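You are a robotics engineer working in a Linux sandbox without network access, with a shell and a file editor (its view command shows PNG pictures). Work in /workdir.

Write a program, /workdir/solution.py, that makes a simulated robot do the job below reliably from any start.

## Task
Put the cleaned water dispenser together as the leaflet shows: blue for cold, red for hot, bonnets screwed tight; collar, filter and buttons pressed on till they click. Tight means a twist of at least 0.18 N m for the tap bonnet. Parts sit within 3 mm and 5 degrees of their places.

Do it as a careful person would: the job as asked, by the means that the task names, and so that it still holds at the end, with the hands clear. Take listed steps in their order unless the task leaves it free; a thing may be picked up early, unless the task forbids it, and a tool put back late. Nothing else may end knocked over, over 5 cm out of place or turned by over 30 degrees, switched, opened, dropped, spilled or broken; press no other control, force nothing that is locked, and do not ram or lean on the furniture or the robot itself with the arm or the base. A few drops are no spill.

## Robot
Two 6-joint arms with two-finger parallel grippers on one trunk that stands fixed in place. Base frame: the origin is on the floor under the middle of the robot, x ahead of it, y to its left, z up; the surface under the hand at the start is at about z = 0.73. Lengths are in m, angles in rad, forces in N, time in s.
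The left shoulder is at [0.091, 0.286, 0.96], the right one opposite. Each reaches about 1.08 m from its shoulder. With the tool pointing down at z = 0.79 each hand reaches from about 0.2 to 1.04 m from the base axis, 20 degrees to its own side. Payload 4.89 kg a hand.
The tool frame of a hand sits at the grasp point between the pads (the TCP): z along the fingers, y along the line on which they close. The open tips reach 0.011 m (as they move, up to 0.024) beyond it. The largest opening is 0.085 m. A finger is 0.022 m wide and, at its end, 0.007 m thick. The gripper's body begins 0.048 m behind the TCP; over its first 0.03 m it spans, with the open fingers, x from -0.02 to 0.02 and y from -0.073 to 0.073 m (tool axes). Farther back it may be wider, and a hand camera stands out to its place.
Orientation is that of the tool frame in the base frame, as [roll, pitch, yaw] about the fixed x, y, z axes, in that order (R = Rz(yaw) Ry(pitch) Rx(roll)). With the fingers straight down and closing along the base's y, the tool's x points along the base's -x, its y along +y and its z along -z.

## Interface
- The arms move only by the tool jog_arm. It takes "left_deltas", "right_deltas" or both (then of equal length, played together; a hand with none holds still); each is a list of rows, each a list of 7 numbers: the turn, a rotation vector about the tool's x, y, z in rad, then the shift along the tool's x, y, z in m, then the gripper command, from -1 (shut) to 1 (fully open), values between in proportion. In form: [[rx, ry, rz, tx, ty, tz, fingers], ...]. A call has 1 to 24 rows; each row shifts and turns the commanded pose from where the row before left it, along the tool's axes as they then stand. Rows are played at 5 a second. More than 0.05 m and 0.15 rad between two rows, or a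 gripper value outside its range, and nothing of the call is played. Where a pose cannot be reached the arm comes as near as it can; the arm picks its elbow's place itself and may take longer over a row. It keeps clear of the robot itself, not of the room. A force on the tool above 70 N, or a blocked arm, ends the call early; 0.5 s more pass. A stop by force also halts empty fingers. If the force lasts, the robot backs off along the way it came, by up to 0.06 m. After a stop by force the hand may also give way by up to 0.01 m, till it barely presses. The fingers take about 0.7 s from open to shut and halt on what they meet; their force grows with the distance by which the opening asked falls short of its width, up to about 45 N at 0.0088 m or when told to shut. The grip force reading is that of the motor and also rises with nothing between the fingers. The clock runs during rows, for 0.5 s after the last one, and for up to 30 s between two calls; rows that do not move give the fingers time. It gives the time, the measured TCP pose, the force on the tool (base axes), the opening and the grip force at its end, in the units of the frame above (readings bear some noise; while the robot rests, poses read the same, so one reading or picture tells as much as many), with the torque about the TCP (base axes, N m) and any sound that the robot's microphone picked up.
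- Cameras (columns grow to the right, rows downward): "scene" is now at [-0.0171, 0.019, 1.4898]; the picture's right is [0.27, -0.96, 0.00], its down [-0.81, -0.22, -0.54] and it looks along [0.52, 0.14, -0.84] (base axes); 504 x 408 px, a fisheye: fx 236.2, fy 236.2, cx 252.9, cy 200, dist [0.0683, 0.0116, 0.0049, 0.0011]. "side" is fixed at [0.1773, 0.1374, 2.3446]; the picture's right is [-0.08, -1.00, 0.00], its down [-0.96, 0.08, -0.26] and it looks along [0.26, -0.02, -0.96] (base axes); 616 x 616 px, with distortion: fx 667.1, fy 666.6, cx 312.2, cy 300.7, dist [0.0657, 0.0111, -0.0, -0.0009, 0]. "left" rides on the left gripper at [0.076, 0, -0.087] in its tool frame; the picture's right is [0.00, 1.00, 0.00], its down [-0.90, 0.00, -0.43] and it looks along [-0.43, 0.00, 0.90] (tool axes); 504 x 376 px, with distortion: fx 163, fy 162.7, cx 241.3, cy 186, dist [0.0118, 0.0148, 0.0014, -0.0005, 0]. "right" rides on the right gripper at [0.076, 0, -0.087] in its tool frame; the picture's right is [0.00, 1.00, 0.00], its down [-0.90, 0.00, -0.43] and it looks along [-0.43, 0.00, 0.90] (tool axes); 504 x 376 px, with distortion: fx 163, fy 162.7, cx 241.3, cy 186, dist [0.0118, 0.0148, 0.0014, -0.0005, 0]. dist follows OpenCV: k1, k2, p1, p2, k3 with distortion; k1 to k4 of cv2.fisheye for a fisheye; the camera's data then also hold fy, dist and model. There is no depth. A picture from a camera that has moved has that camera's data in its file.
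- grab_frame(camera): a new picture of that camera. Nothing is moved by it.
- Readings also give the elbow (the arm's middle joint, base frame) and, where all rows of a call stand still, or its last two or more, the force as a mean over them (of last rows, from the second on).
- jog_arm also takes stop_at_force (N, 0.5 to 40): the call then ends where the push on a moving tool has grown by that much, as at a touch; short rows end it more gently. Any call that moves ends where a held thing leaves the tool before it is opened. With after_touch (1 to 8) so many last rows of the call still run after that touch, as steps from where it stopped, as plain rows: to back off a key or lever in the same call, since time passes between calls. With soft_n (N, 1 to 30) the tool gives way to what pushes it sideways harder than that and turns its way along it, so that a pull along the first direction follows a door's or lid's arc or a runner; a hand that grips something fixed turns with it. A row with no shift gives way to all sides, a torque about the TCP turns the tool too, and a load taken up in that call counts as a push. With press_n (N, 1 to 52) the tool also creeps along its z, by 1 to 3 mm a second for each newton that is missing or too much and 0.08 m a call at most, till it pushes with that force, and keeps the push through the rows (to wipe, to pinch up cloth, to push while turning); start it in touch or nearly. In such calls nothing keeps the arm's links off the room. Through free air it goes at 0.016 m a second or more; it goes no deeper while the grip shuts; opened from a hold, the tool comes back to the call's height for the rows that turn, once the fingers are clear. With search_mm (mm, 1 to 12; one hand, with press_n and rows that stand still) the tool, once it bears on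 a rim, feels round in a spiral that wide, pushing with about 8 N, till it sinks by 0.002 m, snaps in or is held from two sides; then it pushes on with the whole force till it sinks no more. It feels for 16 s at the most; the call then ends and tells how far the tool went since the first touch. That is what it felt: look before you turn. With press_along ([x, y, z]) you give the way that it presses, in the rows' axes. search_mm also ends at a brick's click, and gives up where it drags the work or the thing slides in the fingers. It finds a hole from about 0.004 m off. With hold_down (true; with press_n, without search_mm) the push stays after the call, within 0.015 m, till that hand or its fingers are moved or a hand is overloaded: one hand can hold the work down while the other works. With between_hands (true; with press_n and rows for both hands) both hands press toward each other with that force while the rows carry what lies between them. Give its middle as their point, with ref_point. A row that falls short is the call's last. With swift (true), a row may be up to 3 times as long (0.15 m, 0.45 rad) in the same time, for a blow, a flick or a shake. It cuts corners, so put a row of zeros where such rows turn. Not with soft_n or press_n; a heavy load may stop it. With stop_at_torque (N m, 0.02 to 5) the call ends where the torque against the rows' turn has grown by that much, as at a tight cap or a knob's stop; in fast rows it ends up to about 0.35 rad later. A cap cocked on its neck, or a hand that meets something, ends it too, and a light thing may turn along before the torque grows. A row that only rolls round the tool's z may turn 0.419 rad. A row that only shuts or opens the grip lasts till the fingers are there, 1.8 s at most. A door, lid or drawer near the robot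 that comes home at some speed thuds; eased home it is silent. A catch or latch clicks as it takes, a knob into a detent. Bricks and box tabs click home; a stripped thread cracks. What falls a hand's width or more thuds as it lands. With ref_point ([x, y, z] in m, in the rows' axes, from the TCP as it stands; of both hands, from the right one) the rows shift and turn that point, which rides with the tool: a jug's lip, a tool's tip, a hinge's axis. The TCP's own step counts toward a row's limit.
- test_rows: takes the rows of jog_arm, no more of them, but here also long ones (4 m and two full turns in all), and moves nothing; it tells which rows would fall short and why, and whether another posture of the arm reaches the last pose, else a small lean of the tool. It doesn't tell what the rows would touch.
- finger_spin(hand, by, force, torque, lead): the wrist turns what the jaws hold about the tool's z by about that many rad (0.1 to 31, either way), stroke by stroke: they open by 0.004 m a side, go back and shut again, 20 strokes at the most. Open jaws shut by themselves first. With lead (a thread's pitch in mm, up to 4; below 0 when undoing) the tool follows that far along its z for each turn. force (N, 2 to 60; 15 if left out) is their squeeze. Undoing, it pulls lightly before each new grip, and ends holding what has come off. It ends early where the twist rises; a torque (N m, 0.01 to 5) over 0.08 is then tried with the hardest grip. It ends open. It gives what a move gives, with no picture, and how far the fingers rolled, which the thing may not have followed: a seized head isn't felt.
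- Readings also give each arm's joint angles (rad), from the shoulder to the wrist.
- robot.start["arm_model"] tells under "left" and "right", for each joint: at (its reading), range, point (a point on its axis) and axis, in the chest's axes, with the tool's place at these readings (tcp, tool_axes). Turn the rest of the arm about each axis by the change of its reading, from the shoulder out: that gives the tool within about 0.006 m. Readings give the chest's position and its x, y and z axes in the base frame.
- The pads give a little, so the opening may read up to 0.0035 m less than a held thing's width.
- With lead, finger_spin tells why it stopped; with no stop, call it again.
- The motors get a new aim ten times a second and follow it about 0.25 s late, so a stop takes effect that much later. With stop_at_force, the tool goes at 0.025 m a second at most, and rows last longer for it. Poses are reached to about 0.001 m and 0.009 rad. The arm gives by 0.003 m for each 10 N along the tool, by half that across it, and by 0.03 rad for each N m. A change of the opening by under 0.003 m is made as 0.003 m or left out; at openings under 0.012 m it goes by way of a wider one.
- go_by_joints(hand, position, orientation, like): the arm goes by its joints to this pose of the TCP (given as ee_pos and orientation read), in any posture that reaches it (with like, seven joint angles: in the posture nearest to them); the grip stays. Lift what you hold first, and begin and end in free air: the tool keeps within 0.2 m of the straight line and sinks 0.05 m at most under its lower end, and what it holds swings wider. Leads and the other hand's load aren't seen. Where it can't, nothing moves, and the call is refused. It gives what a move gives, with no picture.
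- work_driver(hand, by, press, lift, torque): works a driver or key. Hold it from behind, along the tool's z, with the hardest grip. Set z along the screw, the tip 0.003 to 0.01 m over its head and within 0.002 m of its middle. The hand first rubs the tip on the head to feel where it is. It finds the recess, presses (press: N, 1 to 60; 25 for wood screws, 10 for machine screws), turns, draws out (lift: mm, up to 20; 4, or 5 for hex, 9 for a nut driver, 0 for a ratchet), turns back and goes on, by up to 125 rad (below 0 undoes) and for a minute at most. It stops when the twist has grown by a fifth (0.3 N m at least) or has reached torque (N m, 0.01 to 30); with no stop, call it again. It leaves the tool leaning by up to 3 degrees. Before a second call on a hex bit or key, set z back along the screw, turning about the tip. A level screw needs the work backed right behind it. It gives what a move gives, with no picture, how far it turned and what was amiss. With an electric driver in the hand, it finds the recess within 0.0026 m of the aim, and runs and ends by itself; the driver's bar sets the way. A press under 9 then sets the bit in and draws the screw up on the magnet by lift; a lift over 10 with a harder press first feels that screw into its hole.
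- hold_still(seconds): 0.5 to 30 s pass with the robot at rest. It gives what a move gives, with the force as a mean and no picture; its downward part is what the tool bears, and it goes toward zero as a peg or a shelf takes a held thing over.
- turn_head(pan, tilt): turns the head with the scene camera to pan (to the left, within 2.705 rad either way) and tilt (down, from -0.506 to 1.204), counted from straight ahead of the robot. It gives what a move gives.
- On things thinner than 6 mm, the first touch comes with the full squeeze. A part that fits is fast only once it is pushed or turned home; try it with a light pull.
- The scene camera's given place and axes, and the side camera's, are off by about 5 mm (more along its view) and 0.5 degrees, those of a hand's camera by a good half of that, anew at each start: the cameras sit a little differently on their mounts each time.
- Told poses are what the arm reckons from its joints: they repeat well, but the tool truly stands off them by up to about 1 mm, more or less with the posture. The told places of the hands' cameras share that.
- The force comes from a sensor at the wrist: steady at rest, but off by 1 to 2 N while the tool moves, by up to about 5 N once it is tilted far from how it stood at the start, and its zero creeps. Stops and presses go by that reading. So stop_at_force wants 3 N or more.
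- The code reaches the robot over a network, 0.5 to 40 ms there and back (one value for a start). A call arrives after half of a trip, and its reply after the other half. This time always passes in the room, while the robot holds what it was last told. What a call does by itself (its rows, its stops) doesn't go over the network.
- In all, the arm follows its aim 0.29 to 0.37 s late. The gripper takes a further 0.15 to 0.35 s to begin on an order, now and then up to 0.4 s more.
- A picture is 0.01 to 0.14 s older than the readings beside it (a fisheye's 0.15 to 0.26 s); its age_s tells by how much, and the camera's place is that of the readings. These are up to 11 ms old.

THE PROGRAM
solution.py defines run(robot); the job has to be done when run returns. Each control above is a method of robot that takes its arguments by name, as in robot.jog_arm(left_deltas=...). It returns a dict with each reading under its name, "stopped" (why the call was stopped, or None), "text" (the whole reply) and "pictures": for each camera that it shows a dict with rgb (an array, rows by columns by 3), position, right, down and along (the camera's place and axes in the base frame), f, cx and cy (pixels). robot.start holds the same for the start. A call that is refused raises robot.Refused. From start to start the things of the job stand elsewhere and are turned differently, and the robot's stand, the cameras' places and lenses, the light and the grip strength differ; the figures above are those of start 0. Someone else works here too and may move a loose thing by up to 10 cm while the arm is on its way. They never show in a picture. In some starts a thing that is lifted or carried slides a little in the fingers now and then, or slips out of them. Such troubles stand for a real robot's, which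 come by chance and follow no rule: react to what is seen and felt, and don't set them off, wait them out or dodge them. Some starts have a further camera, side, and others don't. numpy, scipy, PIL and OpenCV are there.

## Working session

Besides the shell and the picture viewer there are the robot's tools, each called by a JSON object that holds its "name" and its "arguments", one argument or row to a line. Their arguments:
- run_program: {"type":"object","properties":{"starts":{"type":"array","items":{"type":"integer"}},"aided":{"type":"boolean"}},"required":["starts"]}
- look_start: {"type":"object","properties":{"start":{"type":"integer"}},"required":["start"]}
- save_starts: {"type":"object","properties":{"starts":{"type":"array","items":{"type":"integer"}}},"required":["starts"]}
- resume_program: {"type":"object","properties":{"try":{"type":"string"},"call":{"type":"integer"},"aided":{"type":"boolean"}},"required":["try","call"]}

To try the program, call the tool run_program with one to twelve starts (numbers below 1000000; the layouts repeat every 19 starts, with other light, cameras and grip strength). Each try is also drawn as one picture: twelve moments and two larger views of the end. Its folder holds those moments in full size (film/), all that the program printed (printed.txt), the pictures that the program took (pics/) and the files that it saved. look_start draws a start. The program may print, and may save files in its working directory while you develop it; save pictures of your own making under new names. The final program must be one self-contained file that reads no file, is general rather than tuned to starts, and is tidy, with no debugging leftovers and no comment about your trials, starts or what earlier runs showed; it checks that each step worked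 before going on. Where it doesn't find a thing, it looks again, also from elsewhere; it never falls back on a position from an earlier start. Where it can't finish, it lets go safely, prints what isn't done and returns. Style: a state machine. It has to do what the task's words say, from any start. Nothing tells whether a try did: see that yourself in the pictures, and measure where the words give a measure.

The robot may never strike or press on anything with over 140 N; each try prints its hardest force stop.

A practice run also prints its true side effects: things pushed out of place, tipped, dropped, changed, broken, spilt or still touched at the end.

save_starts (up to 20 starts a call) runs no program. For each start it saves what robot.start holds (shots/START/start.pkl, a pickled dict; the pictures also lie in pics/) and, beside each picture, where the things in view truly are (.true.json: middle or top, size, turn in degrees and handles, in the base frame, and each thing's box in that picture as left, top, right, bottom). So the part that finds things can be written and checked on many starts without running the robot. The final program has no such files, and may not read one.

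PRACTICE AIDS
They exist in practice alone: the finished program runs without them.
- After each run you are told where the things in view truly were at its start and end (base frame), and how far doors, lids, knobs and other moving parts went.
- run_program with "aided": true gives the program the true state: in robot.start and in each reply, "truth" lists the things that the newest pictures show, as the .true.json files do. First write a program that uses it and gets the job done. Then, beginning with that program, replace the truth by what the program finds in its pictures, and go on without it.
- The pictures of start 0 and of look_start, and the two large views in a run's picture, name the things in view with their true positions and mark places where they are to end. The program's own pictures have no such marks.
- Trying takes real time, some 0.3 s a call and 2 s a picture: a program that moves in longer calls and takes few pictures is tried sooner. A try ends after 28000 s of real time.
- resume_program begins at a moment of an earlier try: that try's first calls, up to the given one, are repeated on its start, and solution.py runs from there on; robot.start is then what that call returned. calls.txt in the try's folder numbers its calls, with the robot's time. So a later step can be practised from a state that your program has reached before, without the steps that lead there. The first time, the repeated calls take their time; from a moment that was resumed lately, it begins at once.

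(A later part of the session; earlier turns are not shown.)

View /workdir/runs/049_start223/film.png

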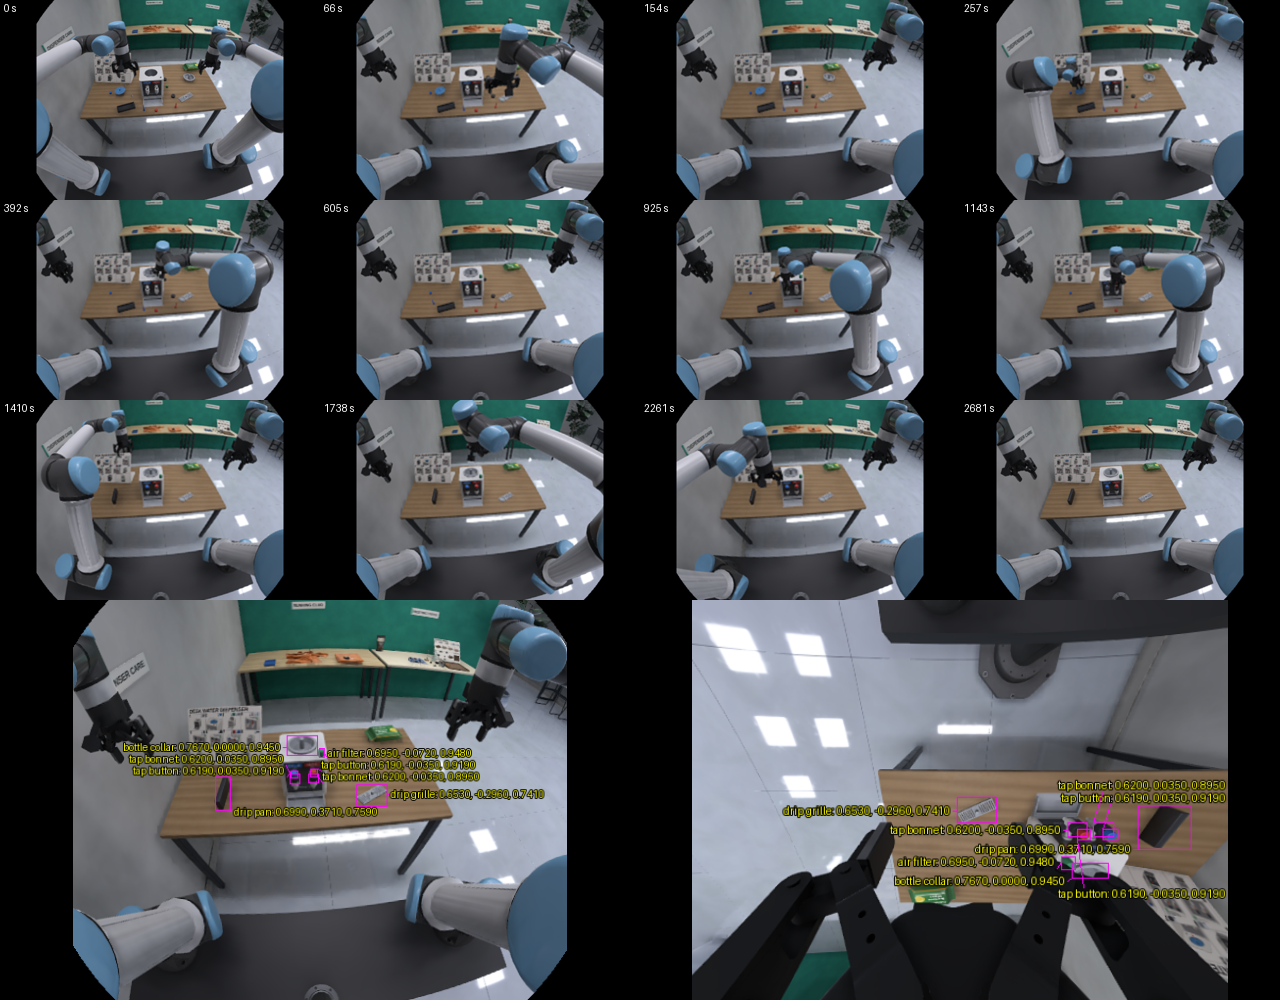

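```bash
cd /workdir; for d in runs/049_*; do case $d in *223) ;; *) rm -rf $d/pics;; esac; done; du -sh runs/049_start223; wc -l runs/049_start223/calls.txt; ls runs/049_start223/pics | wc -l; ls runs/049_start223/film; grep -n -i "slip\|left the\|thud" runs/049_start223/calls.txt | cut -c1-220 | head
```

```text
68M	runs/049_start223
1372 runs/049_start223/calls.txt
486
00_0s.png
01_66s.png
02_154s.png
03_257s.png
04_392s.png
05_605s.png
06_925s.png
07_1143s.png
08_1410s.png
09_1738s.png
10_2261s.png
11_2681s.png
```

```bash
cd /workdir && sed -n 700,1080p solution.py
```

```text
        return itertools.chain(itertools.islice(indirect, 12), direct)

    def clearings(self, parts):
        """Ways to move other parts that stand close to one of these, the closest first."""
        def gap(other):
            points = np.vstack([part.middle for part in parts])
            return min(solid.distance(other.frame.inner(points)).min() for solid in other.kind.solids)

        for other in sorted(self.world.loose, key=gap):
            if other not in parts and gap(other) < 0.1:
                yield from ((carry, other) for carry in self.moves(other, self.takes(other, other.frame, 0), 0))

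    def free_spots(self, part):
        """Places on the table with room for the part, the roomiest first."""
        xy = np.mgrid[0.3:0.95:0.05, -0.55:0.56:0.05].reshape(2, -1).T
        points = np.c_[xy, np.full(len(xy), self.world.table + 0.1)]
        room = np.min([self.world.gaps(points + height * UP, np.zeros(len(xy)), part, 0.3)
                       for height in (0.0, 0.1)], axis=0)
        for kind, frame in self.world.bodies(part):
            room = np.minimum(room, length(xy - frame.origin[:2]) - kind.radius + 0.03)
        room = np.minimum(room, self.world.clutter.inland(xy) + 0.02) - part.kind.radius
        fit = (room > 0.02) & (self.world.dispenser.inner(points)[:, :2] ** 2 @ (1, 1) > (0.2 + part.kind.radius) ** 2)
        order = np.argsort(0.1 * length(xy - self.world.dispenser.origin[:2]) - room)
        return xy[order[fit[order]]]

    def takes(self, part, frame, final):
        """Ways to take the part where it rests in this frame, so that it can be set down at the `final` tilt."""
        kind, tilt = part.kind, round(np.degrees(frame.tilt))
        usual = turning_grasps(kind, tilt, final) if tilt else moving_grasps(kind)
        for grasps in (usual, spare_grasps(kind, tilt, final)):
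            takes = [(cost + lean_cost(pose[4]), side, grasp, pose) for side in self.arms for grasp in grasps
                     for cost, pose in [self.table_option(side, part, frame, grasp)] if cost < np.inf]
            if takes:
                break
        return sorted(takes, key=lambda take: take[0])

    def moves(self, part, takes, final, onward=lambda frame: 0.0):
        """Carries that leave the part on a free spot at the `final` tilt, in a frame whose `onward` cost is low."""
        kind, found = part.kind, []
        for spot in self.free_spots(part)[:60] if takes else ():
            frames = [kind.resting(*spot, self.world.table, yaw, np.radians(final))
                      for yaw in (YAWS[::3] if final else YAWS[:18:3] if kind.oblong else YAWS[:1])]
            for later, frame in sorted(zip(map(onward, frames), frames), key=lambda pair: pair[0])[:4]:
                options = (Carry(cost + more + later, side, grasp, pick, place, frame)
                           for cost, side, grasp, pick in takes[:8]
                           for more, place in [self.table_option(side, part, frame, grasp)] if more < np.inf)
                found += itertools.islice(options, 3 * (later < np.inf))
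            if len({id(carry.spot) for carry in found}) >= 12:
                break
        return sorted(found, key=lambda carry: carry.cost)[:4]

    def handovers(self, part, fits):
        """Carries to a spot from which one of the `fits` can take the part, or from which it can be stood up."""
        def standing(frame):
            return min([take[0] for take in self.takes(part, frame, 0)], default=np.inf)

        takes = self.takes(part, part.frame, 0)
        for _, side, grasp, _ in fits:
            yield from self.moves(part, takes, 0, lambda frame: self.table_option(side, part, frame, grasp)[0])
        if part.frame.tilt > 0.1:
            final = min(round(np.degrees(part.frame.tilt)), {BAFFLE: 80, VALVE: 97}.get(part.kind, 90))
            yield from self.moves(part, self.takes(part, part.frame, final), final, standing)

    def viewpoints(self, targets, sides, yaws=YAWS[::3], facing=UP):
        """Sides and poses, best first, from which a camera sees the targets from near by, and from `facing`."""
        targets = targets[::len(targets) // 16 + 1]
        eyes = targets.mean(0) + np.mgrid[-.3:.31:.06, -.3:.31:.06, .14:.45:.06].reshape(3, -1).T
        rays = targets - eyes[:, None]
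        sighted = self.world.in_line_of_sight(np.repeat(eyes, len(targets), 0), np.tile(targets, (len(eyes), 1)))
        square_on = np.maximum(-rays @ facing / length(rays), 0) ** 2
        worth = sighted.reshape(len(eyes), -1) * square_on / (length(rays) + 0.2)
        options = []
        for yaw, lean in itertools.product(yaws, (-0.4, 0.0, 0.4, 0.8)):
            axes = tool_axes((0, 0, 0, yaw, lean))
            x, y, z = np.moveaxis(rays @ axes, -1, 0)
            framed = (np.abs(x) < 0.45 * z) & (np.abs(y) < 0.8 * z)
            gain = np.sum(worth * framed * z / length(rays), 1) * (1 - 0.15 * abs(lean))
            poses = np.c_[eyes - axes @ CAMERA, np.tile((yaw, lean), (len(eyes), 1))]
            for side in sides:
                able = np.flatnonzero((gain > 0) & (self.arms[side].solve(poses)["ease"] > 0.1))
                able = able[np.argsort(-gain[able])[:30]]
                able = able[self.examine(side, poses[able], FULL_OPENING)[0] > 0.03]
                options += [(gain[i], side, self.arms[side].unwound(poses[i])) for i in able[:1]]
        return [(side, pose) for _, side, pose in sorted(options, key=lambda option: -option[0])]

    def nudges(self, contact, outward, travel, leeway, without):
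        """Side and first pose, best first, for shut fingers to push inward at `contact`, or within `leeway` of it."""
        options = []
        for side, arm in self.arms.items():
            poses = np.vstack([holding_poses(contact, YAWS, upright_grasp(0, 0, lean))
                               for lean in (-0.4, 0.4, *STEEP_LEANS)])
            points = shut_fingertips(poses) - contact
            foremost = np.where(points[..., 2] < 0.004, points @ outward, 1.0).argmin(1)
            poses[:, :3] -= points[np.arange(len(poses)), foremost] * (1, 1, 0)
            for aside in np.linspace(-leeway, leeway, 5):
                moved = poses + np.r_[aside * np.cross(UP, outward), 0, 0]
                cost = self.descent_cost(side, moved, 0.02, 0.0, without) + 60 * abs(aside)
                cost += self.examine(side, moved - np.r_[travel * outward, 0, 0], 0.0, without=without)[1]
                options += [(cost[i], side, arm.unwound(moved[i])) for i in np.argsort(cost)[:2] if cost[i] < np.inf]
        return [(side, pose) for _, side, pose in sorted(options, key=lambda option: option[0])]

    def ways_out(self, part):
        """Straight shifts, best first, that take the part to where it has more room and brush nothing on the way."""
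        world, steps, ways = self.world, np.arange(0, 0.3, 0.01), []
        body = np.maximum(part.corners[::4], (-1, -1, part.ground + 0.005))
        for yaw in world.dispenser.yaw + YAWS[::3]:
            shifts = np.outer(steps, turn_z(yaw)[:, 0])
            points = (body + shifts[:, None]).reshape(-1, 3)
            room = np.minimum(world.from_things(points, part, 0.06), world.clutter.distance(points))
            room = np.minimum(room.reshape(len(steps), -1).min(1), 0.06)
            able = (room > min(room[0], 0.004) - 0.002) & (world.clutter.inland(part.middle + shifts) > 0.04)
            gain = (room - room[0] - 0.1 * steps) * np.logical_and.accumulate(able)
            ways += [(gain.max(), shifts[gain.argmax()])] if gain.max() > 0.005 else []
        return [shift for _, shift in sorted(ways, key=lambda way: -way[0])]

    def shoves(self, part):
        """Side, first pose and shift, best first, for shut fingers to push the part out into the open."""
        middle = np.r_[part.middle[:2], part.ground + 0.002]
        for shift in self.ways_out(part):
            ahead, options = shift / length(shift), []
            lead = 0.018 - np.min((part.corners - middle) @ ahead)
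            poses = np.vstack([holding_poses(middle + aside * np.cross(UP, ahead), self.world.dispenser.yaw + YAWS[::3],
                                             upright_grasp(0, 0, lean))
                               for lean in (0, -0.5, 0.5, -0.8, 0.8, 1.1) for aside in np.linspace(-.015, .015, 11)])
            tips = shut_fingertips(poses)[:, None, ::7] + np.linspace(-1, 1, 7)[:, None, None] * lead * ahead
            catch = -np.min([solid.distance(part.frame.inner(tips.reshape(-1, 3))) for solid in part.kind.solids], 0)
            catch = catch.reshape(len(poses), -1).max(1)
            poses, catch = poses[catch > 0.002] - np.r_[lead * ahead, 0, 0], catch[catch > 0.002]
            for side, arm in self.arms.items():
                cost = self.descent_cost(side, poses, 0.02, 0.0) - 1000 * np.minimum(catch, 0.005)
                for moved in chain(shift + lead * ahead, np.zeros(3), int(length(shift) / 0.02) + 3):
                    able = np.isfinite(cost)
                    cost[able] += 0.2 * self.examine(side, poses[able] + np.r_[moved, 0, 0], 0.0, without=part)[1]
                options += [(cost[i], side, arm.unwound(poses[i])) for i in np.argsort(cost)[:2] if cost[i] < np.inf]
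            for _, side, pose in sorted(options, key=lambda option: option[0]):
                yield side, pose, shift + lead * ahead

    def route(self, side, start, goal, opening, load=None, without=None):
        """Waypoints from start to goal that touch nothing: up, across and down if that can be done."""
        start, goal = self.arms[side].unwound([start, goal])
        ends = self.examine(side, [start, goal], opening, load, without)[0] - 0.001
        if ends[1] < 0:
            return None

        def clear(a, b, margin):
            line = fine_line(a, b)
            needed = np.minimum(margin, np.minimum(ends[0] + 0.2 * span(start, line), ends[1] + 0.2 * span(goal, line)))
            return all(np.all(self.examine(side, line[part], opening, load, without)[0] >= needed[part])
                       for part in (slice(2, None, 6), slice(None)))

        if span(start, goal) < 0.05 and clear(start, goal, 0.008):
            return [goal]
        lowest = max(start[2], goal[2], self.world.table + 0.14)
        for margin in (0.025, 0.012):
            for height in lowest + np.arange(0, 0.3, 0.03):
                way = [start, raised(start, height - start[2]), raised(goal, height - goal[2]), goal]
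                if all(clear(way[k], way[k + 1], margin) for k in (1, 0, 2)):
                    return way[1:]
        for margin in (0.015, 0.008):
            way = self.explore(start, goal, functools.partial(clear, margin=margin))
            if way:
                return way[1:]
        return None

    def explore(self, start, goal, clear):
        """Grows a tree of straight moves from each end till they meet, and shortens the way."""
        low = np.minimum(start, goal) - (0.2, 0.2, 0.0, 0.4, 0.0)
        high = np.maximum(start, goal) + (0.2, 0.2, 0.3, 0.4, 0.0)
        trees = [[start]], [[goal]]
        for count in range(500):
            grown, other = trees if count % 2 else trees[::-1]
            aim = self.random.uniform(low, high)
            branch = min(grown, key=lambda way: span(way[-1], aim))
            tip = branch[-1] + (aim - branch[-1]) * min(1.0, self.random.uniform(0.03, 0.15) / span(branch[-1], aim))
            if not clear(branch[-1], tip):
                continue
            grown.append(branch + [tip])
            meeting = min(other, key=lambda way: span(way[-1], tip))
            if clear(tip, meeting[-1]):
                way = grown[-1] + meeting[::-1]
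                way, short = (way if grown is trees[0] else way[::-1]), [start]
                while len(way) > 1:
                    way = way[next(k for k in range(len(way) - 1, 0, -1) if k == 1 or clear(way[0], way[k])):]
                    short.append(way[0])
                return short
        return None


# ------------------------------------------------------------------------------------------------
# Moving the hands
# ------------------------------------------------------------------------------------------------

class Link:
    """Calls the robot, and keeps its latest readings and the sounds that it has heard."""

    def __init__(self, robot):
        self.robot, self.reply, self.sounds = robot, robot.start, []

    def call(self, control, **arguments):
        try:
            self.reply = getattr(self.robot, control)(**arguments)
        except self.robot.Refused as refusal:
            raise Trouble(f"{control} was refused: {refusal}")
        self.sounds += [line for line in self.reply["text"].splitlines() if line.startswith("heard")]
        return self.reply


class Hand:
    """One arm with its gripper. Every move starts from the measured pose."""

    def __init__(self, link, side):
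        self.link, self.side = link, side
        self.model = ArmModel(link.robot.start["arm_model"][side], link.robot.start["chest position"])
        self.fingers = 2 * min(self.width / FULL_OPENING, 1.0) - 1

    def reading(self, name):
        return np.array(self.link.reply[f"{self.side}_{name}"], float)

    @property
    def width(self):
        return float(self.reading("gripper_width"))

    @property
    def frame(self):
        return Frame(self.reading("ee_pos"), Rotation.from_euler("xyz", self.reading("orientation")).as_matrix())

    @property
    def pose(self):
        frame = self.frame
        return self.model.unwound([*frame.origin, frame.yaw, np.arctan2(frame.axes[2, 0], -frame.axes[2, 2])])

    def picture(self):
        return self.link.robot.grab_frame(camera=self.side)["pictures"][self.side]

    def rows(self, frames):
        steps = (a.inverse() @ b for a, b in zip([self.frame] + frames, frames))
        return [[*Rotation.from_matrix(step.axes).as_rotvec().tolist(), *step.origin.tolist(), float(self.fingers)]
                for step in steps]

    def play(self, rows, **options):
        """Plays the rows; returns why they were stopped, or None."""
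        for first in range(0, len(rows), 24):
            stopped = self.link.call("jog_arm", **{f"{self.side}_deltas": rows[first:first + 24]}, **options)["stopped"]
            if stopped and "left the tool" in stopped:
                raise Slip("it slipped out of the fingers")
            if stopped:
                return stopped
        return None

    def still(self, count):
        return [[0.0] * 6 + [float(self.fingers)]] * count

    def trace(self, waypoints, stride):
        """Tool frames along straight lines through the waypoints, `stride` apart at most."""
        frames, last = [], self.pose
        for pose in waypoints:
            count = max(span(last, pose) / stride, np.abs(pose[3:] - last[3:]).sum() / 0.13)
            frames += [tool_frame(p) for p in chain(last, pose, int(count) + 2)[1:]]
            last = pose
        return frames

    def can_follow(self, waypoints):
        frames = self.trace(waypoints, 0.04)
        picked = [frames[k] for k in np.unique(np.linspace(0, len(frames) - 1, 24).round().astype(int))]
        try:
            return "short" not in self.link.robot.test_rows(**{f"{self.side}_deltas": self.rows(picked)})["text"]
        except self.link.robot.Refused:
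            return False

    def move(self, waypoints, stride=0.025):
        """Goes through free air, and comes to rest."""
        stopped = self.play(self.rows(self.trace(waypoints, stride)) + self.still(2))
        if stopped or span(self.pose, waypoints[-1]) > 0.012:
            raise Trouble(f"the {self.side} hand did not get there: {stopped or 'out of reach'}")

    def shift(self, offset, stride=0.01):
        frame, count = self.frame, int(length(offset) / stride) + 1
        return self.rows([Frame(at, frame.axes) for at in chain(frame.origin, frame.origin + offset, count + 1)[1:]])

    def rise(self, height):
        stopped = height and self.play(self.shift(height * UP) + self.still(2))
        if stopped:
            raise Trouble(f"the {self.side} hand could not rise: {stopped}")

    def settle(self, pose, tolerance=0.0003):
        """Comes to the pose finely. The joints have play, so each try ends on the same way down."""
        radial = (pose[:3] - self.model.base) * (1, 1, 0)
        aside = np.r_[np.cross(UP, radial) * 0.002 / length(radial), 0, 0]
        for _ in range(5):
            self.move([raised(pose, 0.007) + aside, raised(pose, 0.004), raised(pose, 0.0015), pose], 0.006)
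            if length(self.pose[:2] - pose[:2]) < tolerance:
                break

    def feel(self, offset, force=4.0, stride=0.003):
        """Moves by the offset unless it meets something on the way; tells whether it did."""
        stopped = self.play(self.shift(offset, stride), stop_at_force=force)
        if stopped and "as was asked" not in stopped:
            raise Trouble(f"the {self.side} hand was stopped: {stopped}")
        return bool(stopped)

    def press(self, force, rows=None, **options):
        """Pushes straight down with this force."""
        return self.play(rows or self.still(5), press_n=force, press_along=(-self.frame.axes[2]).tolist(), **options)

    def open(self, width):
        self.fingers = 2 * width / FULL_OPENING - 1
        self.play(self.still(2))

    def shut(self):
        self.open(0.0)


# ------------------------------------------------------------------------------------------------
# Pictures
# ------------------------------------------------------------------------------------------------

def sample(image, pixels):
    """The image at these pixels (columns, rows), interpolated; zero outside."""
    flat = np.asarray(pixels, np.float32).reshape(-1, 2)
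    padded = np.resize(flat, (len(flat) // 1024 + 1, 1024, 2))
    values = cv2.remap(image, padded, None, cv2.INTER_LINEAR).reshape(-1, *image.shape[2:])
    return values[:len(flat)].reshape(pixels.shape[:-1] + image.shape[2:])


def tones(rgb):
    """The logarithms of red over green, of green over blue, and of red."""
    red, green, blue = np.moveaxis(np.log(rgb + 6), -1, 0)
    return np.stack([red - green, green - blue, red], -1)


def commonest(shown, guess):
    """Of the tones shown, the one that is most common near the guess."""
    for _ in range(4):
        alike = shown[np.all(np.abs(shown - guess) < (0.09, 0.12, 1.0), -1)]
        guess = np.median(alike, 0) if len(alike) > 500 else guess
    return guess


def ramp(values, start, end):
    return np.clip((values - start) / (end - start), 0, 1).astype(np.float32)


def paint_hull(image, pixels):
    hull = cv2.convexHull(np.round(np.clip(pixels, -4000, 4000) * 16).astype(np.int32))
    cv2.fillConvexPoly(image, hull, 1, cv2.LINE_8, 4)


class View:
    """A picture of a hand camera.

    `mount` corrects the camera's told place, in the tool's axes: a shift, and a turn about the TCP.
    `wood` is about the tone in which this camera shows the table.
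    """

    def __init__(self, picture, tool, opening, mount, wood):
        axes = np.array([picture["right"], picture["down"], picture["along"]]).T
        self.told = tool.inverse() @ Frame(picture["position"], Rotation.from_matrix(axes).as_matrix())
        self.tool, self.opening, self.mount, self.wood = tool, opening, mount, wood
        self.focal = np.array([picture["f"], picture.get("fy", picture["f"])])
        self.centre = np.array([picture["cx"], picture["cy"]])
        self.distortion = np.r_[picture.get("dist", []), np.zeros(5)][:5]
        self.rgb = picture["rgb"].astype(np.float32)
        self.clear = self.free = self.unhidden()

    @property
    def camera(self):
        return self.tool @ Frame(self.mount[:3], turn(self.mount[3:])) @ self.told

    def project(self, points):
        """Pixels of the points; those that the lens cannot see come out far off the picture."""
        local = self.camera.inner(points)
        depth = np.maximum(local[..., 2], np.hypot(local[..., 0], local[..., 1]) / 2.5 + 1e-9)
        x, y = local[..., 0] / depth, local[..., 1] / depth
        k1, k2, p1, p2, k3 = self.distortion
        r = x * x + y * y
        gain = 1 + r * (k1 + r * (k2 + r * k3))
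        bent = np.stack([x * gain + 2 * p1 * x * y + p2 * (r + 2 * x * x),
                         y * gain + 2 * p2 * x * y + p1 * (r + 2 * y * y)], -1)
        return bent * self.focal + self.centre

    def on_level(self, pixels, z):
```

```bash
cd /workdir && sed -n 1080,1570p solution.py
```

```text
    def on_level(self, pixels, z):
        """The points at height z that show at these pixels."""
        plain = cv2.undistortPoints(((pixels - self.centre) / self.focal)[:, None], np.eye(3), self.distortion)
        rays = np.c_[plain[:, 0], np.ones(len(pixels))] @ self.camera.axes.T
        return self.camera.origin + rays * (z - self.camera.origin[2]) / np.minimum(rays[:, 2:], -0.01)

    def shows(self, layer, points):
        return sample(self.layers[layer] * self.clear, self.project(points))

    def layers(self):
        """Images from 0 to 1: the brightness, and how surely each pixel is wood or has a part's colour."""
        soft = cv2.GaussianBlur(self.rgb, (0, 0), 0.7)
        shown = tones(soft)
        warm, yellow, light = np.moveaxis(shown - commonest(shown[self.clear > 0][::4], self.wood), -1, 0)
        cool = -(warm + yellow)
        layers = {"bright": soft[..., 2] / 255, "lit": soft[..., 0] / 255, "red": ramp(warm - 0.3 * yellow, 0.1, 0.6),
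                  "green": ramp(yellow - warm, 0.15, 0.55) * ramp(yellow, -0.3, -0.15)}
        layers["blue"] = ramp(cool, 0.3, 0.95) * (1 - layers["green"])
        plain = 1 - np.maximum(layers["red"], layers["green"])
        brown = plain * ramp(cool, 0.42, 0.1) * ramp(layers["bright"], 0.96, 0.88)
        neutral = plain * ramp(cool, 0.95, 0.7)
        layers["wood"] = brown * ramp(light, -1.9, -1.4)
        layers["grey"] = (1 - brown) * neutral
        layers["dark"] = (1 - brown * ramp(light, -0.95, -0.45)) * neutral * ramp(light, -0.1, -0.35)
        return layers

    def unhidden(self):
        """1 where the picture shows something other than the hand itself."""
        hidden = np.zeros(self.rgb.shape[:2], np.uint8)
        ball = np.vstack([np.eye(3), -np.eye(3), (np.indices((2, 2, 2)).reshape(3, -1).T * 2 - 1) / np.sqrt(3)])
        for *centre, radius, _ in hand_spheres(round(self.opening, 3))[:-11]:
            paint_hull(hidden, self.project(self.tool.outer(centre + ball * (radius + 0.002))))
        hidden = np.maximum.accumulate(hidden, axis=0)
        hidden[:2] = hidden[:, :2] = hidden[:, -2:] = 1
        return (1 - hidden).astype(np.float32)


# ------------------------------------------------------------------------------------------------
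# Fitting shapes to pictures
# ------------------------------------------------------------------------------------------------

def outside(view, frame, solids, pixels):
    """About how many pixels each of these lies outside the outline of the solids; negative within."""
    distance = np.full(len(pixels), 1e3)
    for solid in solids:
        ring = cv2.convexHull(view.project(frame.outer(solid.corners)).astype(np.float32))[:, 0]
        normals = (np.roll(ring, -1, axis=0) - ring)[:, ::-1] * (1, -1)
        normals /= length(normals)[:, None] + 1e-9
        distance = np.minimum(distance, (pixels @ normals.T - np.sum(ring * normals, 1)).max(1))
    return distance


def outline(view, frame, solid, spacing=3.0):
    """Points (in the frame) along the solid's outline in the view, and the outward directions in the picture."""
    pixels = view.project(frame.outer(solid.corners)).astype(np.float32)
    ring = cv2.convexHull(pixels, returnPoints=False).ravel()
    ring = np.r_[ring, ring[0]]
    sides = np.diff(pixels[ring], axis=0)
    run = np.r_[0, np.cumsum(length(sides))]
    at = np.linspace(0, run[-1], int(np.clip(run[-1] / spacing, 12, 160)), endpoint=False)
    side = np.minimum(np.searchsorted(run, at, side="right"), len(sides)) - 1
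    points = np.stack([np.interp(at, run, values) for values in solid.corners[ring].T], -1)
    return points, sides[side, ::-1] * (1, -1) / (length(sides[side])[:, None] + 1e-9)


def find_edges(image, pixels, outward, reach):
    """How far outward from each pixel the image falls most steeply, and whether it clearly does."""
    steps = np.arange(-reach - 1, reach + 1.01, 0.5)
    profile = sample(image, pixels[:, None] + steps[:, None] * outward[:, None])
    fall, steps = profile[:, :-2] - profile[:, 2:], steps[1:-1]
    peak = (fall[:, 1:-1] >= fall[:, :-2]) & (fall[:, 1:-1] >= fall[:, 2:])
    best = (peak * fall[:, 1:-1] * np.exp(-0.5 * (steps[1:-1] / reach) ** 2)).argmax(1) + 1
    before, top, after = (fall[np.arange(len(fall)), best + k] for k in (-1, 0, 1))
    offset = steps[best] + 0.25 * (before - after) / np.minimum(before - 2 * top + after, -1e-6)
    return offset, (top > 0.025) & (top >= np.maximum(before, after))


def fit_outlines(views, marks, place, spread, reaches, visible, bleed=1e-6):
    """Moves a thing till its outlines lie on the edges in the views.

    A mark is a solid, an image layer, and +1 or -1 as the layer is higher or lower inside. `place` gives the thing's
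    frame for a vector of corrections, of which `spread` tells the likely sizes. All edges may lie about `bleed` pixels
    too far in or out. Returns the frame, the number of outline points in sight, and the share of them on an edge.
    """
    spread = np.r_[spread, bleed]
    x, expected, close = np.zeros(len(spread)), 0, 0
    for reach in reaches:
        frame, seen, expected = place(x), [], 0
        for view in views:
            for solid, layer, sign in marks:
                points, outward = outline(view, frame, solid)
                pixels = view.project(frame.outer(points))
                keep = np.minimum(*(sample(view.clear, pixels + k * outward) for k in (-reach - 1, reach + 1))) > 0.99
                keep[keep] = visible(view, frame, points[keep], solid)
                if keep.any():
                    offset, found = find_edges(view.layers[layer], pixels[keep], sign * outward[keep], reach)
                    edge = pixels[keep] + sign * offset[:, None] * outward[keep]
                    seen.append((view, points[keep][found], edge[found], outward[keep][found]))
                    expected += keep.sum()
        groups = [(view, *(np.vstack(column) for column in zip(*(rest for v, *rest in seen if v is view))))
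                  for view in dict.fromkeys(view for view, *_ in seen)]

        def misses(x):
            frame = place(x)
            return np.concatenate([np.sum((view.project(frame.outer(points)) - edge) * outward, 1) + x[-1]
                                   for view, points, edge, outward in groups] + [np.zeros(0)])

        for _ in range(3):
            miss = misses(x)
            slopes = np.stack([misses(x + step) - miss for step in np.diag(spread) / 100], -1) * 100
            weights = 1 / (1 + (miss / max(0.4, reach / 4)) ** 2)
            x = x - spread * np.linalg.solve((slopes.T * weights) @ slopes + np.eye(len(x)),
                                             (slopes.T * weights) @ miss + x / spread)
        close = np.sum(np.abs(misses(x)) < 1.0)
    return place(x), expected, close / max(expected, 1)


# ------------------------------------------------------------------------------------------------
# Finding the things
# ------------------------------------------------------------------------------------------------

def disc(z, radius, x=0.0, y=0.0):
    return Solid(z, z, radius, x=x, y=y)


def circle(radius, z, count):
    angle = np.arange(count) * 2 * PI / count
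    return np.c_[radius * np.cos(angle), radius * np.sin(angle), np.full(count, z)]


DISPENSER_MARKS = [(TOP, "bright", 1), (disc(BODY.z1, TANK.radius, TANK.x), "bright", -1), (LEDGE, "bright", 1),
                   *((disc(TAP_TOP, radius, TAP_X, y), "bright", sign)
                     for y in (COLD_Y, HOT_Y) for radius, sign in ((.0133, 1), (.0096, -1)))]
BAFFLE_HOLES = ((24, .0385, .034), (12, .023, .034))  # for each ring: the number of holes, its radius and its height
LEAST_SCORE = 0.2


class Sight:
    """Keeps the world up to date from pictures of the hand cameras."""

    def __init__(self, world):
        self.world = world
        self.mounts = {"left": np.zeros(6), "right": np.zeros(6)}
        self.woods = {"left": np.zeros(3), "right": np.zeros(3)}

    def find_wood(self, views):
        """Most of what lies at the table's height is wood, and the rest is cooler; that tells each camera's colours."""
        plane = np.mgrid[.4:.9:.01, -.55:.55:.01, 0:1].reshape(3, -1).T + self.world.table * UP
        for wood in self.woods.values():
            shown = [tones(sample(view.rgb, pixels))[sample(view.clear, pixels) > 0.99]
                     for view in views if view.wood is wood for pixels in [view.project(plane)]]
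            if not shown:
                raise Trouble("a camera has not seen the table")
            wood[:] = commonest(np.vstack(shown), np.quantile(np.vstack(shown), 0.7, axis=0))

    def find_dispenser(self, views):
        """Looks for the white top with its dark tank, and then for the side that has the taps."""
        world, cell = self.world, 0.005
        plane = np.moveaxis(np.mgrid[0.1:1.2:cell, -0.8:0.8:cell, 0:1], 0, -1)[:, :, 0] + (world.table + BODY.z1) * UP
        level = (sum(view.shows("bright", plane) for view in views)
                 / np.maximum(sum(sample(view.clear, view.project(plane)) for view in views), 0.1))
        patch = np.moveaxis(np.mgrid[-24:25, -24:25, 0:1], 0, -1).reshape(-1, 3) * cell + 0.2 * UP
        matches = []
        for yaw in np.arange(30) * PI / 60:
            local = patch @ turn_z(yaw)
            top = (BODY.distance(local) < 0) & (TANK.distance(local) > 0)
            fit = cv2.matchTemplate(level, top.reshape(49, 49).astype(np.float32), cv2.TM_CCOEFF)
            row, column = np.unravel_index(fit.argmax(), fit.shape)
            matches.append((fit.max(), *plane[row + 24, column + 24, :2], yaw))
        _, x, y, yaw = max(matches)
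        middles = [(solid.x, solid.y, (solid.z0 + solid.z1) / 2) for solid in FITTINGS]
        world.dispenser = min((Frame.level(x, y, world.table, yaw + quarter * PI / 2) for quarter in range(4)),
                              key=lambda frame: sum(view.shows("wood", frame.outer(middles)).sum() for view in views))

    def in_sight(self, view, frame, points, _):
        """Whether the camera looks down on each of the points, with nothing in between."""
        eye, points = view.camera.origin, frame.outer(points)
        return self.world.in_line_of_sight(eye, points) & (eye[2] - points[:, 2] > 0.25 * length(eye - points))

    def fingers_offset(self, view):
        """How far from their true place, in the tool's axes, the view shows the open fingertips."""
        bare, tip = copy.copy(view), tip_depth(view.opening)
        bare.clear = np.ones_like(view.clear)
        pads = [(Solid(tip - .03, tip, 0, .0095, .003, -.0022, side * (view.opening / 2 + .0039)), "lit", -1)
                for side in (-1, 1)]

        def in_sight(_view, _frame, points, _solid):
            inner_edge = (np.abs(points[:, 1]) < view.opening / 2 + .002) & (points[:, 2] > tip - .028)
            return inner_edge | (points[:, 2] > tip - 1e-5)

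        frame, _, _ = fit_outlines([bare], pads, lambda x: view.tool @ Frame.level(*x[:3]), np.full(3, 0.004),
                                   (8, 5, 3, 2, 2), in_sight)
        return view.tool.inner(frame.origin)

    def calibrate(self, views):
        """The fingertips tell how each camera is shifted on its hand, and the dispenser how it is turned."""
        for mount in self.mounts.values():
            offsets = [self.fingers_offset(view) for view in views if view.mount is mount]
            mount[:3] -= np.median(offsets or [np.zeros(3)], axis=0)
        start = self.world.dispenser

        def place(x):
            self.mounts["left"][3:], self.mounts["right"][3:] = x[3:6], x[6:9]
            return start @ Frame.level(x[0], x[1], 0, x[2])

        spread = np.r_[0.003, 0.003, 0.015, np.full(6, 0.002)]
        self.world.dispenser, _, share = fit_outlines(views, DISPENSER_MARKS, place, spread,
                                                      (10, 7, 5, 3, 2, 1.5, 1.5), self.in_sight)
        return share > 0.5

    def follow_dispenser(self, views, held=None):
        """Corrects the dispenser's place, by more if a little does not do; tells whether it is still about there."""
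        start = self.world.dispenser

        def in_sight(view, frame, points, solid):
            seen = self.in_sight(view, frame, points, solid)
            if held:
                seen &= outside(view, held.frame, held.kind.solids, view.project(frame.outer(points))) > 4
            return seen

        def fit(spread, reaches):
            return fit_outlines(views, DISPENSER_MARKS, lambda x: start @ Frame.level(x[0], x[1], 0, x[2]),
                                np.array([1, 1, 5]) * spread, reaches, in_sight)

        frame, expected, share = fit(0.0003, (4, 2, 1.5))
        if expected >= 60 and share < 0.7:
            wide = fit(0.003, (14, 10, 7, 5, 3, 2, 1.5))
            frame, expected, share = wide if wide[2] > max(share + 0.15, 0.6) else (frame, expected, share)
        if expected >= 60 and share > 0.5:
            self.world.dispenser = frame
        return expected < 60 or share > 0.35

    def beside_dispenser(self, view):
        """1 where the picture shows neither the hand nor the dispenser."""
        if "beside" not in view.layers:
            hidden = np.zeros(view.clear.shape, np.uint8)
            for solid in (BODY, *FITTINGS):
                corners = self.world.dispenser.outer(solid.corners)
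                paint_hull(hidden, view.project(np.linspace(corners[:32], corners[32:], 4).reshape(-1, 3)))
            view.layers["beside"] = view.clear * (1 - cv2.dilate(hidden, np.ones((3, 3))))
        return view.layers["beside"]

    def against_white(self, view, level, without=None):
        """A copy of the view in which the dispenser's white face at this level stands in for the wood."""
        world, face = self.world, view.clear > 0
        points = view.on_level(np.argwhere(face)[:, ::-1], level)
        shown = np.abs(dispenser_distance(world.dispenser.inner(points))) < 1e-4
        shown[shown] = world.in_line_of_sight(view.camera.origin, points[shown], without)
        face[face] = shown
        pale = cv2.GaussianBlur(view.rgb.min(-1), (0, 0), 1.0) + 1
        size = int(0.025 * view.focal[0] / max(view.camera.origin[2] - level, 0.08)) | 1
        ground = cv2.morphologyEx(np.where(face, pale, 1), cv2.MORPH_CLOSE, np.ones((size, size)))
        view = copy.copy(view)
        view.layers = dict(view.layers, grey=ramp(pale / ground, 0.95, 0.6),
                           dark=ramp(pale / np.median(np.r_[pale[face], 255]), 0.6, 0.35),
                           beside=cv2.erode(np.float32(face), np.ones((5, 5))))
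        view.layers["wood"] = 1 - np.max([view.layers[step.colour] for step in STEPS], axis=0) ** 2
        return view

    def mask(self, view, parts):
        """Sets which pixels are `free` for a part that is looked for: those beside the dispenser and these parts."""
        hidden = np.zeros(view.clear.shape, np.uint8)
        for part in parts:
            for solid in part.kind.solids:
                paint_hull(hidden, view.project(part.frame.outer(solid.corners)))
        view.free = self.beside_dispenser(view) * (1 - cv2.dilate(hidden, np.ones((3, 3))))

    def contrast(self, views, part):
        """How much more of its colour there is within the part's outline than round it, and the weight of the views."""
        total = weights = 0.0
        for view in views:
            corners = view.project(part.frame.outer(np.vstack([solid.corners for solid in part.kind.solids])))
            pixels = np.linspace(corners.min(0) - 5, corners.max(0) + 5, 36)
            pixels = np.stack(np.meshgrid(*pixels.T), -1).reshape(-1, 2)
            clear = sample(view.free, pixels) > 0.99
            if clear.mean() < 0.2:
                continue
            distance = outside(view, part.frame, part.kind.solids, pixels)
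            inner, ring = clear & (distance < 0), clear & (distance > 1) & (distance < 4)
            if inner.any() and ring.any():
                colour = sample(view.layers[part.colour], pixels)
                weight = sample(view.layers["wood"], pixels[ring]).mean() ** 4
                weight *= (inner.sum() / np.sum(distance < 0) * 0.5 / length(view.camera.origin - part.middle)) ** 2
                total, weights = total + weight * (colour[inner].mean() - colour[ring].mean()), weights + weight
        return total / (weights + 0.05), weights

    def fit_part(self, views, part, reaches):
        """The part, shifted and turned on the table till its outline fits the views."""
        def place(x):
            about_middle = Frame(part.frame.origin - part.middle, part.frame.axes)
            return Frame.level(*(part.middle + (x[0], x[1], 0)), x[2]) @ about_middle

        def in_sight(view, frame, points, solid):
            pixels = view.project(frame.outer(points))
            others = [other for other in part.kind.solids if other is not solid]
            in_own_shadow = (part.colour == "dark") & (frame.outer(points)[:, 2] < part.ground + 0.001)
            return (outside(view, frame, others, pixels) > 1) & (sample(view.free, pixels) > 0.99) & ~in_own_shadow

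        marks = [(solid, part.colour, 1) for solid in part.kind.solids]
        spread = np.array([0.005, 0.005, 0.3 if part.has_heading else 1e-6])
        part = Part(part.kind, part.colour, *fit_outlines(views, marks, place, spread, reaches, in_sight, bleed=0.5))
        part.score = part.share * self.contrast(views, part)[0]
        return part

    def follow(self, view, part, doubt=False):
        """Corrects the part's place, and if in `doubt` the way that it rests; tells whether it is still about there."""
        if part.ground > self.world.table + LEDGE.z1 / 2:
            view = self.against_white(view, part.ground, part)
        self.mask(view, [other for other in self.world.loose if other is not part])
        shapes = (GRILLE, GRILLE_TOP) if part.kind is GRILLE else (part.kind,)  # its sides may be lost in shadow
        found = max((self.fit_part([view], replace(part, kind=kind), (8, 4, 2, 2)) for kind in shapes),
                    key=lambda fit: fit.share)
        for pixels in self.spots(view, part.colour) if doubt else ():
            if length(pixels - view.project(part.middle)).min() < 8:
                for guess in self.guesses(view, part.kind, part.colour, pixels, part.ground):
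                    rival = self.fit_part([view], guess, (4, 3, 2, 2))
                    if rival.score > found.score + 0.1:
                        found, part.foot_known = rival, False
        if found.edges < 10:
            return not self.gone(view, part)
        there = found.share > (0.3 if part.kind is SPRING else 0.45)
        part.frame = found.frame if there else part.frame
        return there

    def socket_depth(self, view, part, z):
        """How much darker the end face at the height z is within the socket's rim than round it."""
        rings = np.array([circle(part.kind.socket + beyond, z, 12) for beyond in (-0.0022, 0.0022)])
        shifts = np.moveaxis(np.mgrid[-2:3, -2:3, 0:1], 0, -1).reshape(-1, 1, 1, 3) * 0.0006
        light = np.log(sample(view.rgb, view.project(part.frame.outer(rings + shifts))).sum(-1) + 20)
        return (light[:, 1] - light[:, 0]).mean(1).max()

    def find_foot(self, view, part):
        """Where an end of the part faces the camera, tells by the socket whether that is its foot."""
        eye = view.camera.origin - part.middle
        facing = eye @ part.frame.axes[:, 2] / length(eye)
        if part.kind.socket and abs(facing) > 0.5 and not (part.foot_known and part.has_heading):
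            depth = self.socket_depth(view, part, part.kind.height * (facing > 0))
            if (depth > 0.2) == (facing > 0):
                part.swap_ends()
            part.foot_known = True

    def shown(self, view, points):
        in_picture = sample(view.clear, view.project(points)) > 0.99
        return in_picture & self.world.in_line_of_sight(view.camera.origin, points)

    def seated(self, view, step, slack=0.0):
        """Whether the view shows the step's part on its seat; None if it does not show enough of that place."""
        seat = self.world.seat(step)
        tests = {BAFFLE: self.holes_in_place, SPRING: self.coils_in_place, GRILLE: self.grille_in_place,
                 PAN: functools.partial(self.pan_in_place, slack=slack)}
        if step.kind in tests:
            return tests[step.kind](view, seat)
        points = seat.outer(np.vstack([circle(0.7 * solid.radius, solid.z1, 16) for solid in step.kind.solids]))
        points = points[self.shown(view, points)]
        return bool(np.quantile(view.shows(step.colour, points), 0.8) > 0.5) if len(points) >= 4 else None

    def holes_in_place(self, view, seat):
        """The baffle sits if its holes show as an even ripple along the rings where they belong."""
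        shifts = np.mgrid[-2:3, -2:3, 0:1].reshape(3, -1).T[:, None] * 0.001
        match, ripples = 0.0, []
        for count, radius, height in BAFFLE_HOLES:
            ring = seat.outer(circle(radius, height, 8 * count))
            mouth = seat.inner(view.on_level(view.project(ring), self.world.table + BODY.z1))
            shown = self.shown(view, ring) & (length(mouth[:, :2]) < TANK.radius - 0.003)
            shown = ndimage.minimum_filter1d(shown, 9, mode="wrap")
            light = np.log(sample(view.layers["bright"], view.project(ring + shifts)) + 0.02)
            ripples.append((light - ndimage.uniform_filter1d(light, 8, mode="wrap"))[:, shown])
            match += np.abs(ripples[-1] @ np.exp(0.25j * PI * np.flatnonzero(shown)))
        ripple = np.hstack(ripples)
        points = ripple.shape[1]
        return bool(np.any(match > 0.75 * length(ripple) * np.sqrt(points / 2))) if points >= 50 else None

    def coils_in_place(self, view, seat):
        """A tap's mouth is dark, unless a spring shines in it."""
        height = self.world.table + TAP_TOP - seat.origin[2]
        rings = seat.outer([circle(radius, height, 24) for radius in (.005, .006, .007, .0115)])
        if self.shown(view, rings[-1]).mean() < 0.75:
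            return None
        pale = sample(view.rgb.min(-1), view.project(rings))
        return bool(pale[:-1].mean() > 0.3 * np.median(pale[-1]))

    def fit_plate(self, view, seat, solid, sign):
        return fit_outlines([view], [(solid, "bright", sign)], lambda x: seat @ Frame.level(x[0], x[1], 0, x[2]),
                            np.array([0.001, 0.001, 0.01]), (3, 2, 1.5), self.in_sight, bleed=0.3)

    def pan_in_place(self, view, seat, slack):
        """The pan sits if its outline shows at the height of the seat, and close to it."""
        frame, expected, share = self.fit_plate(view, seat, PAN.solids[0], -1)
        near = np.all(np.abs(seat.inner(frame.origin)[:2]) < (0.002 + slack, 0.004))
        return bool(near and share > 0.8) if expected >= 40 else None

    def grille_in_place(self, view, seat):
        """The grille sits if its outline shows at the height of the seat, with the pan's dark rim all round it."""
        top = GRILLE_TOP.solids[0]
        frame, expected, share = self.fit_plate(view, seat, top, 1)
        points, outward = outline(view, frame, top)
        if expected < 0.7 * len(points):
            return None
        pixels = view.project(frame.outer(points))[:, None] + np.arange(-3, 3.1, 0.5)[:, None] * outward[:, None]
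        light = sample(view.layers["lit"], pixels[self.shown(view, frame.outer(points))])
        rim = ndimage.median_filter(light[:, 6:].min(1) / (light[:, :6].max(1) + 1e-6), 7, mode="wrap")
        return bool(length(seat.inner(frame.origin)) < 0.006 and share > 0.93 and rim.max() < 0.68)

    def gone(self, view, part):
        """Whether the view shows bare wood where the part should be."""
        core = part.frame.outer([(0, 0, (solid.z0 + solid.z1) / 2) for solid in part.kind.solids])
        ring = view.project(core)[:, None] + 2.0 * np.array([(0, 0), (1, 0), (-1, 0), (0, 1), (0, -1)])
        near = length(view.camera.origin - part.middle) < 0.4
        return near and sample((view.layers["wood"] - view.layers[part.colour]) * view.clear, ring).min() > 0.9

    def spots(self, view, colour):
        """The pixels of each patch of this colour that has wood round it."""
        labels, _ = ndimage.label(view.layers[colour] * view.free > 0.4)
        for label, box in enumerate(ndimage.find_objects(labels), 1):
            box = tuple(slice(max(side.start - 4, 0), side.stop + 4) for side in box)
            if np.sum(labels[box] == label) >= 8:
                spot = ndimage.binary_fill_holes(labels[box] == label)
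                ring = np.abs(ndimage.distance_transform_edt(~spot) - 2.75) < 1.25
                if np.sum((view.layers["wood"][box] * view.free[box])[ring]) > 0.4 * ring.sum():
                    yield np.argwhere(spot)[::spot.sum() // 400 + 1, ::-1] + (box[1].start, box[0].start)

    def guesses(self, view, kind, colour, pixels, level):
        """Parts of this kind, upright or fallen over on this level, that might account for a patch of colour."""
        def size(pixels):
            return 2 * cv2.minEnclosingCircle(pixels.astype(np.float32))[1] + 1

        corners = np.vstack([solid.corners for solid in kind.solids])
        for tilt in np.radians([0, *kind.tilts]):
            middle = Part(kind, colour, kind.resting(0, 0, level, 0, tilt)).middle
            points = view.on_level(pixels, middle[2])[:, :2]
            longest = np.linalg.eigh(np.cov(points.T))[1][:, 1]
            yaw = np.arctan2(longest[1], longest[0]) + PI / 2 * kind.oblong
            centre = cv2.minEnclosingCircle(points.astype(np.float32))[0]
            spins = np.arange(1 if tilt == 0 else 4 if len(kind.solids) == 1 else 8) * PI / 4
            parts = [Part(kind, colour, kind.resting(*centre, level, yaw + spin, tilt)) for spin in spins]
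            parts = [part for part in parts
                     if 0.65 < size(pixels) / size(view.project(part.frame.outer(corners))) < 1.4]
            for part in parts:
                part.score = self.contrast([view], part)[0]
            yield from sorted(parts, key=lambda part: part.score)[-1:]

    def find_parts(self, views, wanted, level):
        """Looks on this level for the wanted parts, beside those that are known."""
        world = self.world
        for view in views:
            self.mask(view, world.loose)
        guesses = [part for view in views for colour in {colour for _, colour in wanted}
                   for pixels in self.spots(view, colour) for kind in {kind for kind, its in wanted if its == colour}
                   for part in self.guesses(view, kind, colour, pixels, level)]
        tried, found = [], []
        for part in sorted(guesses, key=lambda part: -part.score):
            alike = [other for other in tried + found if (other.kind, other.colour) == (part.kind, part.colour)
                     and length(other.middle - part.middle) < 0.008
                     and other.frame.axes[:, 2] @ part.frame.axes[:, 2] > 0.8]
            if part.score > LEAST_SCORE and not alike:
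                best = sorted(views, key=lambda view: -self.contrast([view], part)[1])[:6]
                tried.append(part)
                found.append(self.fit_part(best, part, (4, 3, 2)))
        for part in sorted(found, key=lambda part: -part.score * (1.25 if part.frame.tilt < 0.1 else 1.0)):
            apart = world.from_things(part_spheres(part.kind, part.frame)[:, :3], horizon=0.01).min() > 0.001
            sure = part.score > LEAST_SCORE * (2 if part.kind is BONNET else 1)
            if sure and apart and (part.kind, part.colour) in wanted:
                wanted.remove((part.kind, part.colour))
                world.loose.append(part)

    def find_clutter(self, views):
        """Space through which wood is seen is empty. What remains, and stands on the table, is clutter."""
        world, clutter = self.world, self.world.clutter
        taken = clutter.low.copy()
        for view in views:
            wood = cv2.erode(view.layers["wood"] * view.clear, np.ones((3, 3)))
            taken[taken] = sample(wood, view.project(clutter.cells[taken])) < 0.7
        labels, _ = ndimage.label(ndimage.binary_opening(~taken[..., 0], iterations=2))
        if not labels.any():
            raise Trouble("the table is not in sight")
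        bare = labels == np.bincount(labels[labels > 0]).argmax()
        tabletop = np.zeros(labels.shape, np.uint8)
        paint_hull(tabletop, cv2.boxPoints(cv2.minAreaRect(np.argwhere(bare)[:, ::-1].astype(np.float32))))
        taken[taken] = world.from_things(clutter.cells[taken], horizon=0.02) > 0.012
        feet = taken[..., 0] & ndimage.binary_erosion(tabletop, iterations=2)
        feet[feet] = world.from_things(clutter.cells[..., 2, :][feet], horizon=0.02) > 0.012
        labels, count = ndimage.label(ndimage.binary_opening(feet, np.ones((2, 2))))
        stands = np.zeros(labels.shape, np.uint8)
        for label in range(1, count + 1):
            paint_hull(stands, np.argwhere(labels == label)[:, ::-1])
        taken &= ndimage.binary_dilation(stands, iterations=2)[..., None]
        solid = np.logical_and.accumulate(taken, axis=2)
        floating = taken & ~solid
        surely_bare = ndimage.binary_erosion(bare, iterations=2)
        solid[floating] = self.hides_wood(views, clutter.cells[floating], surely_bare) >= 2
```

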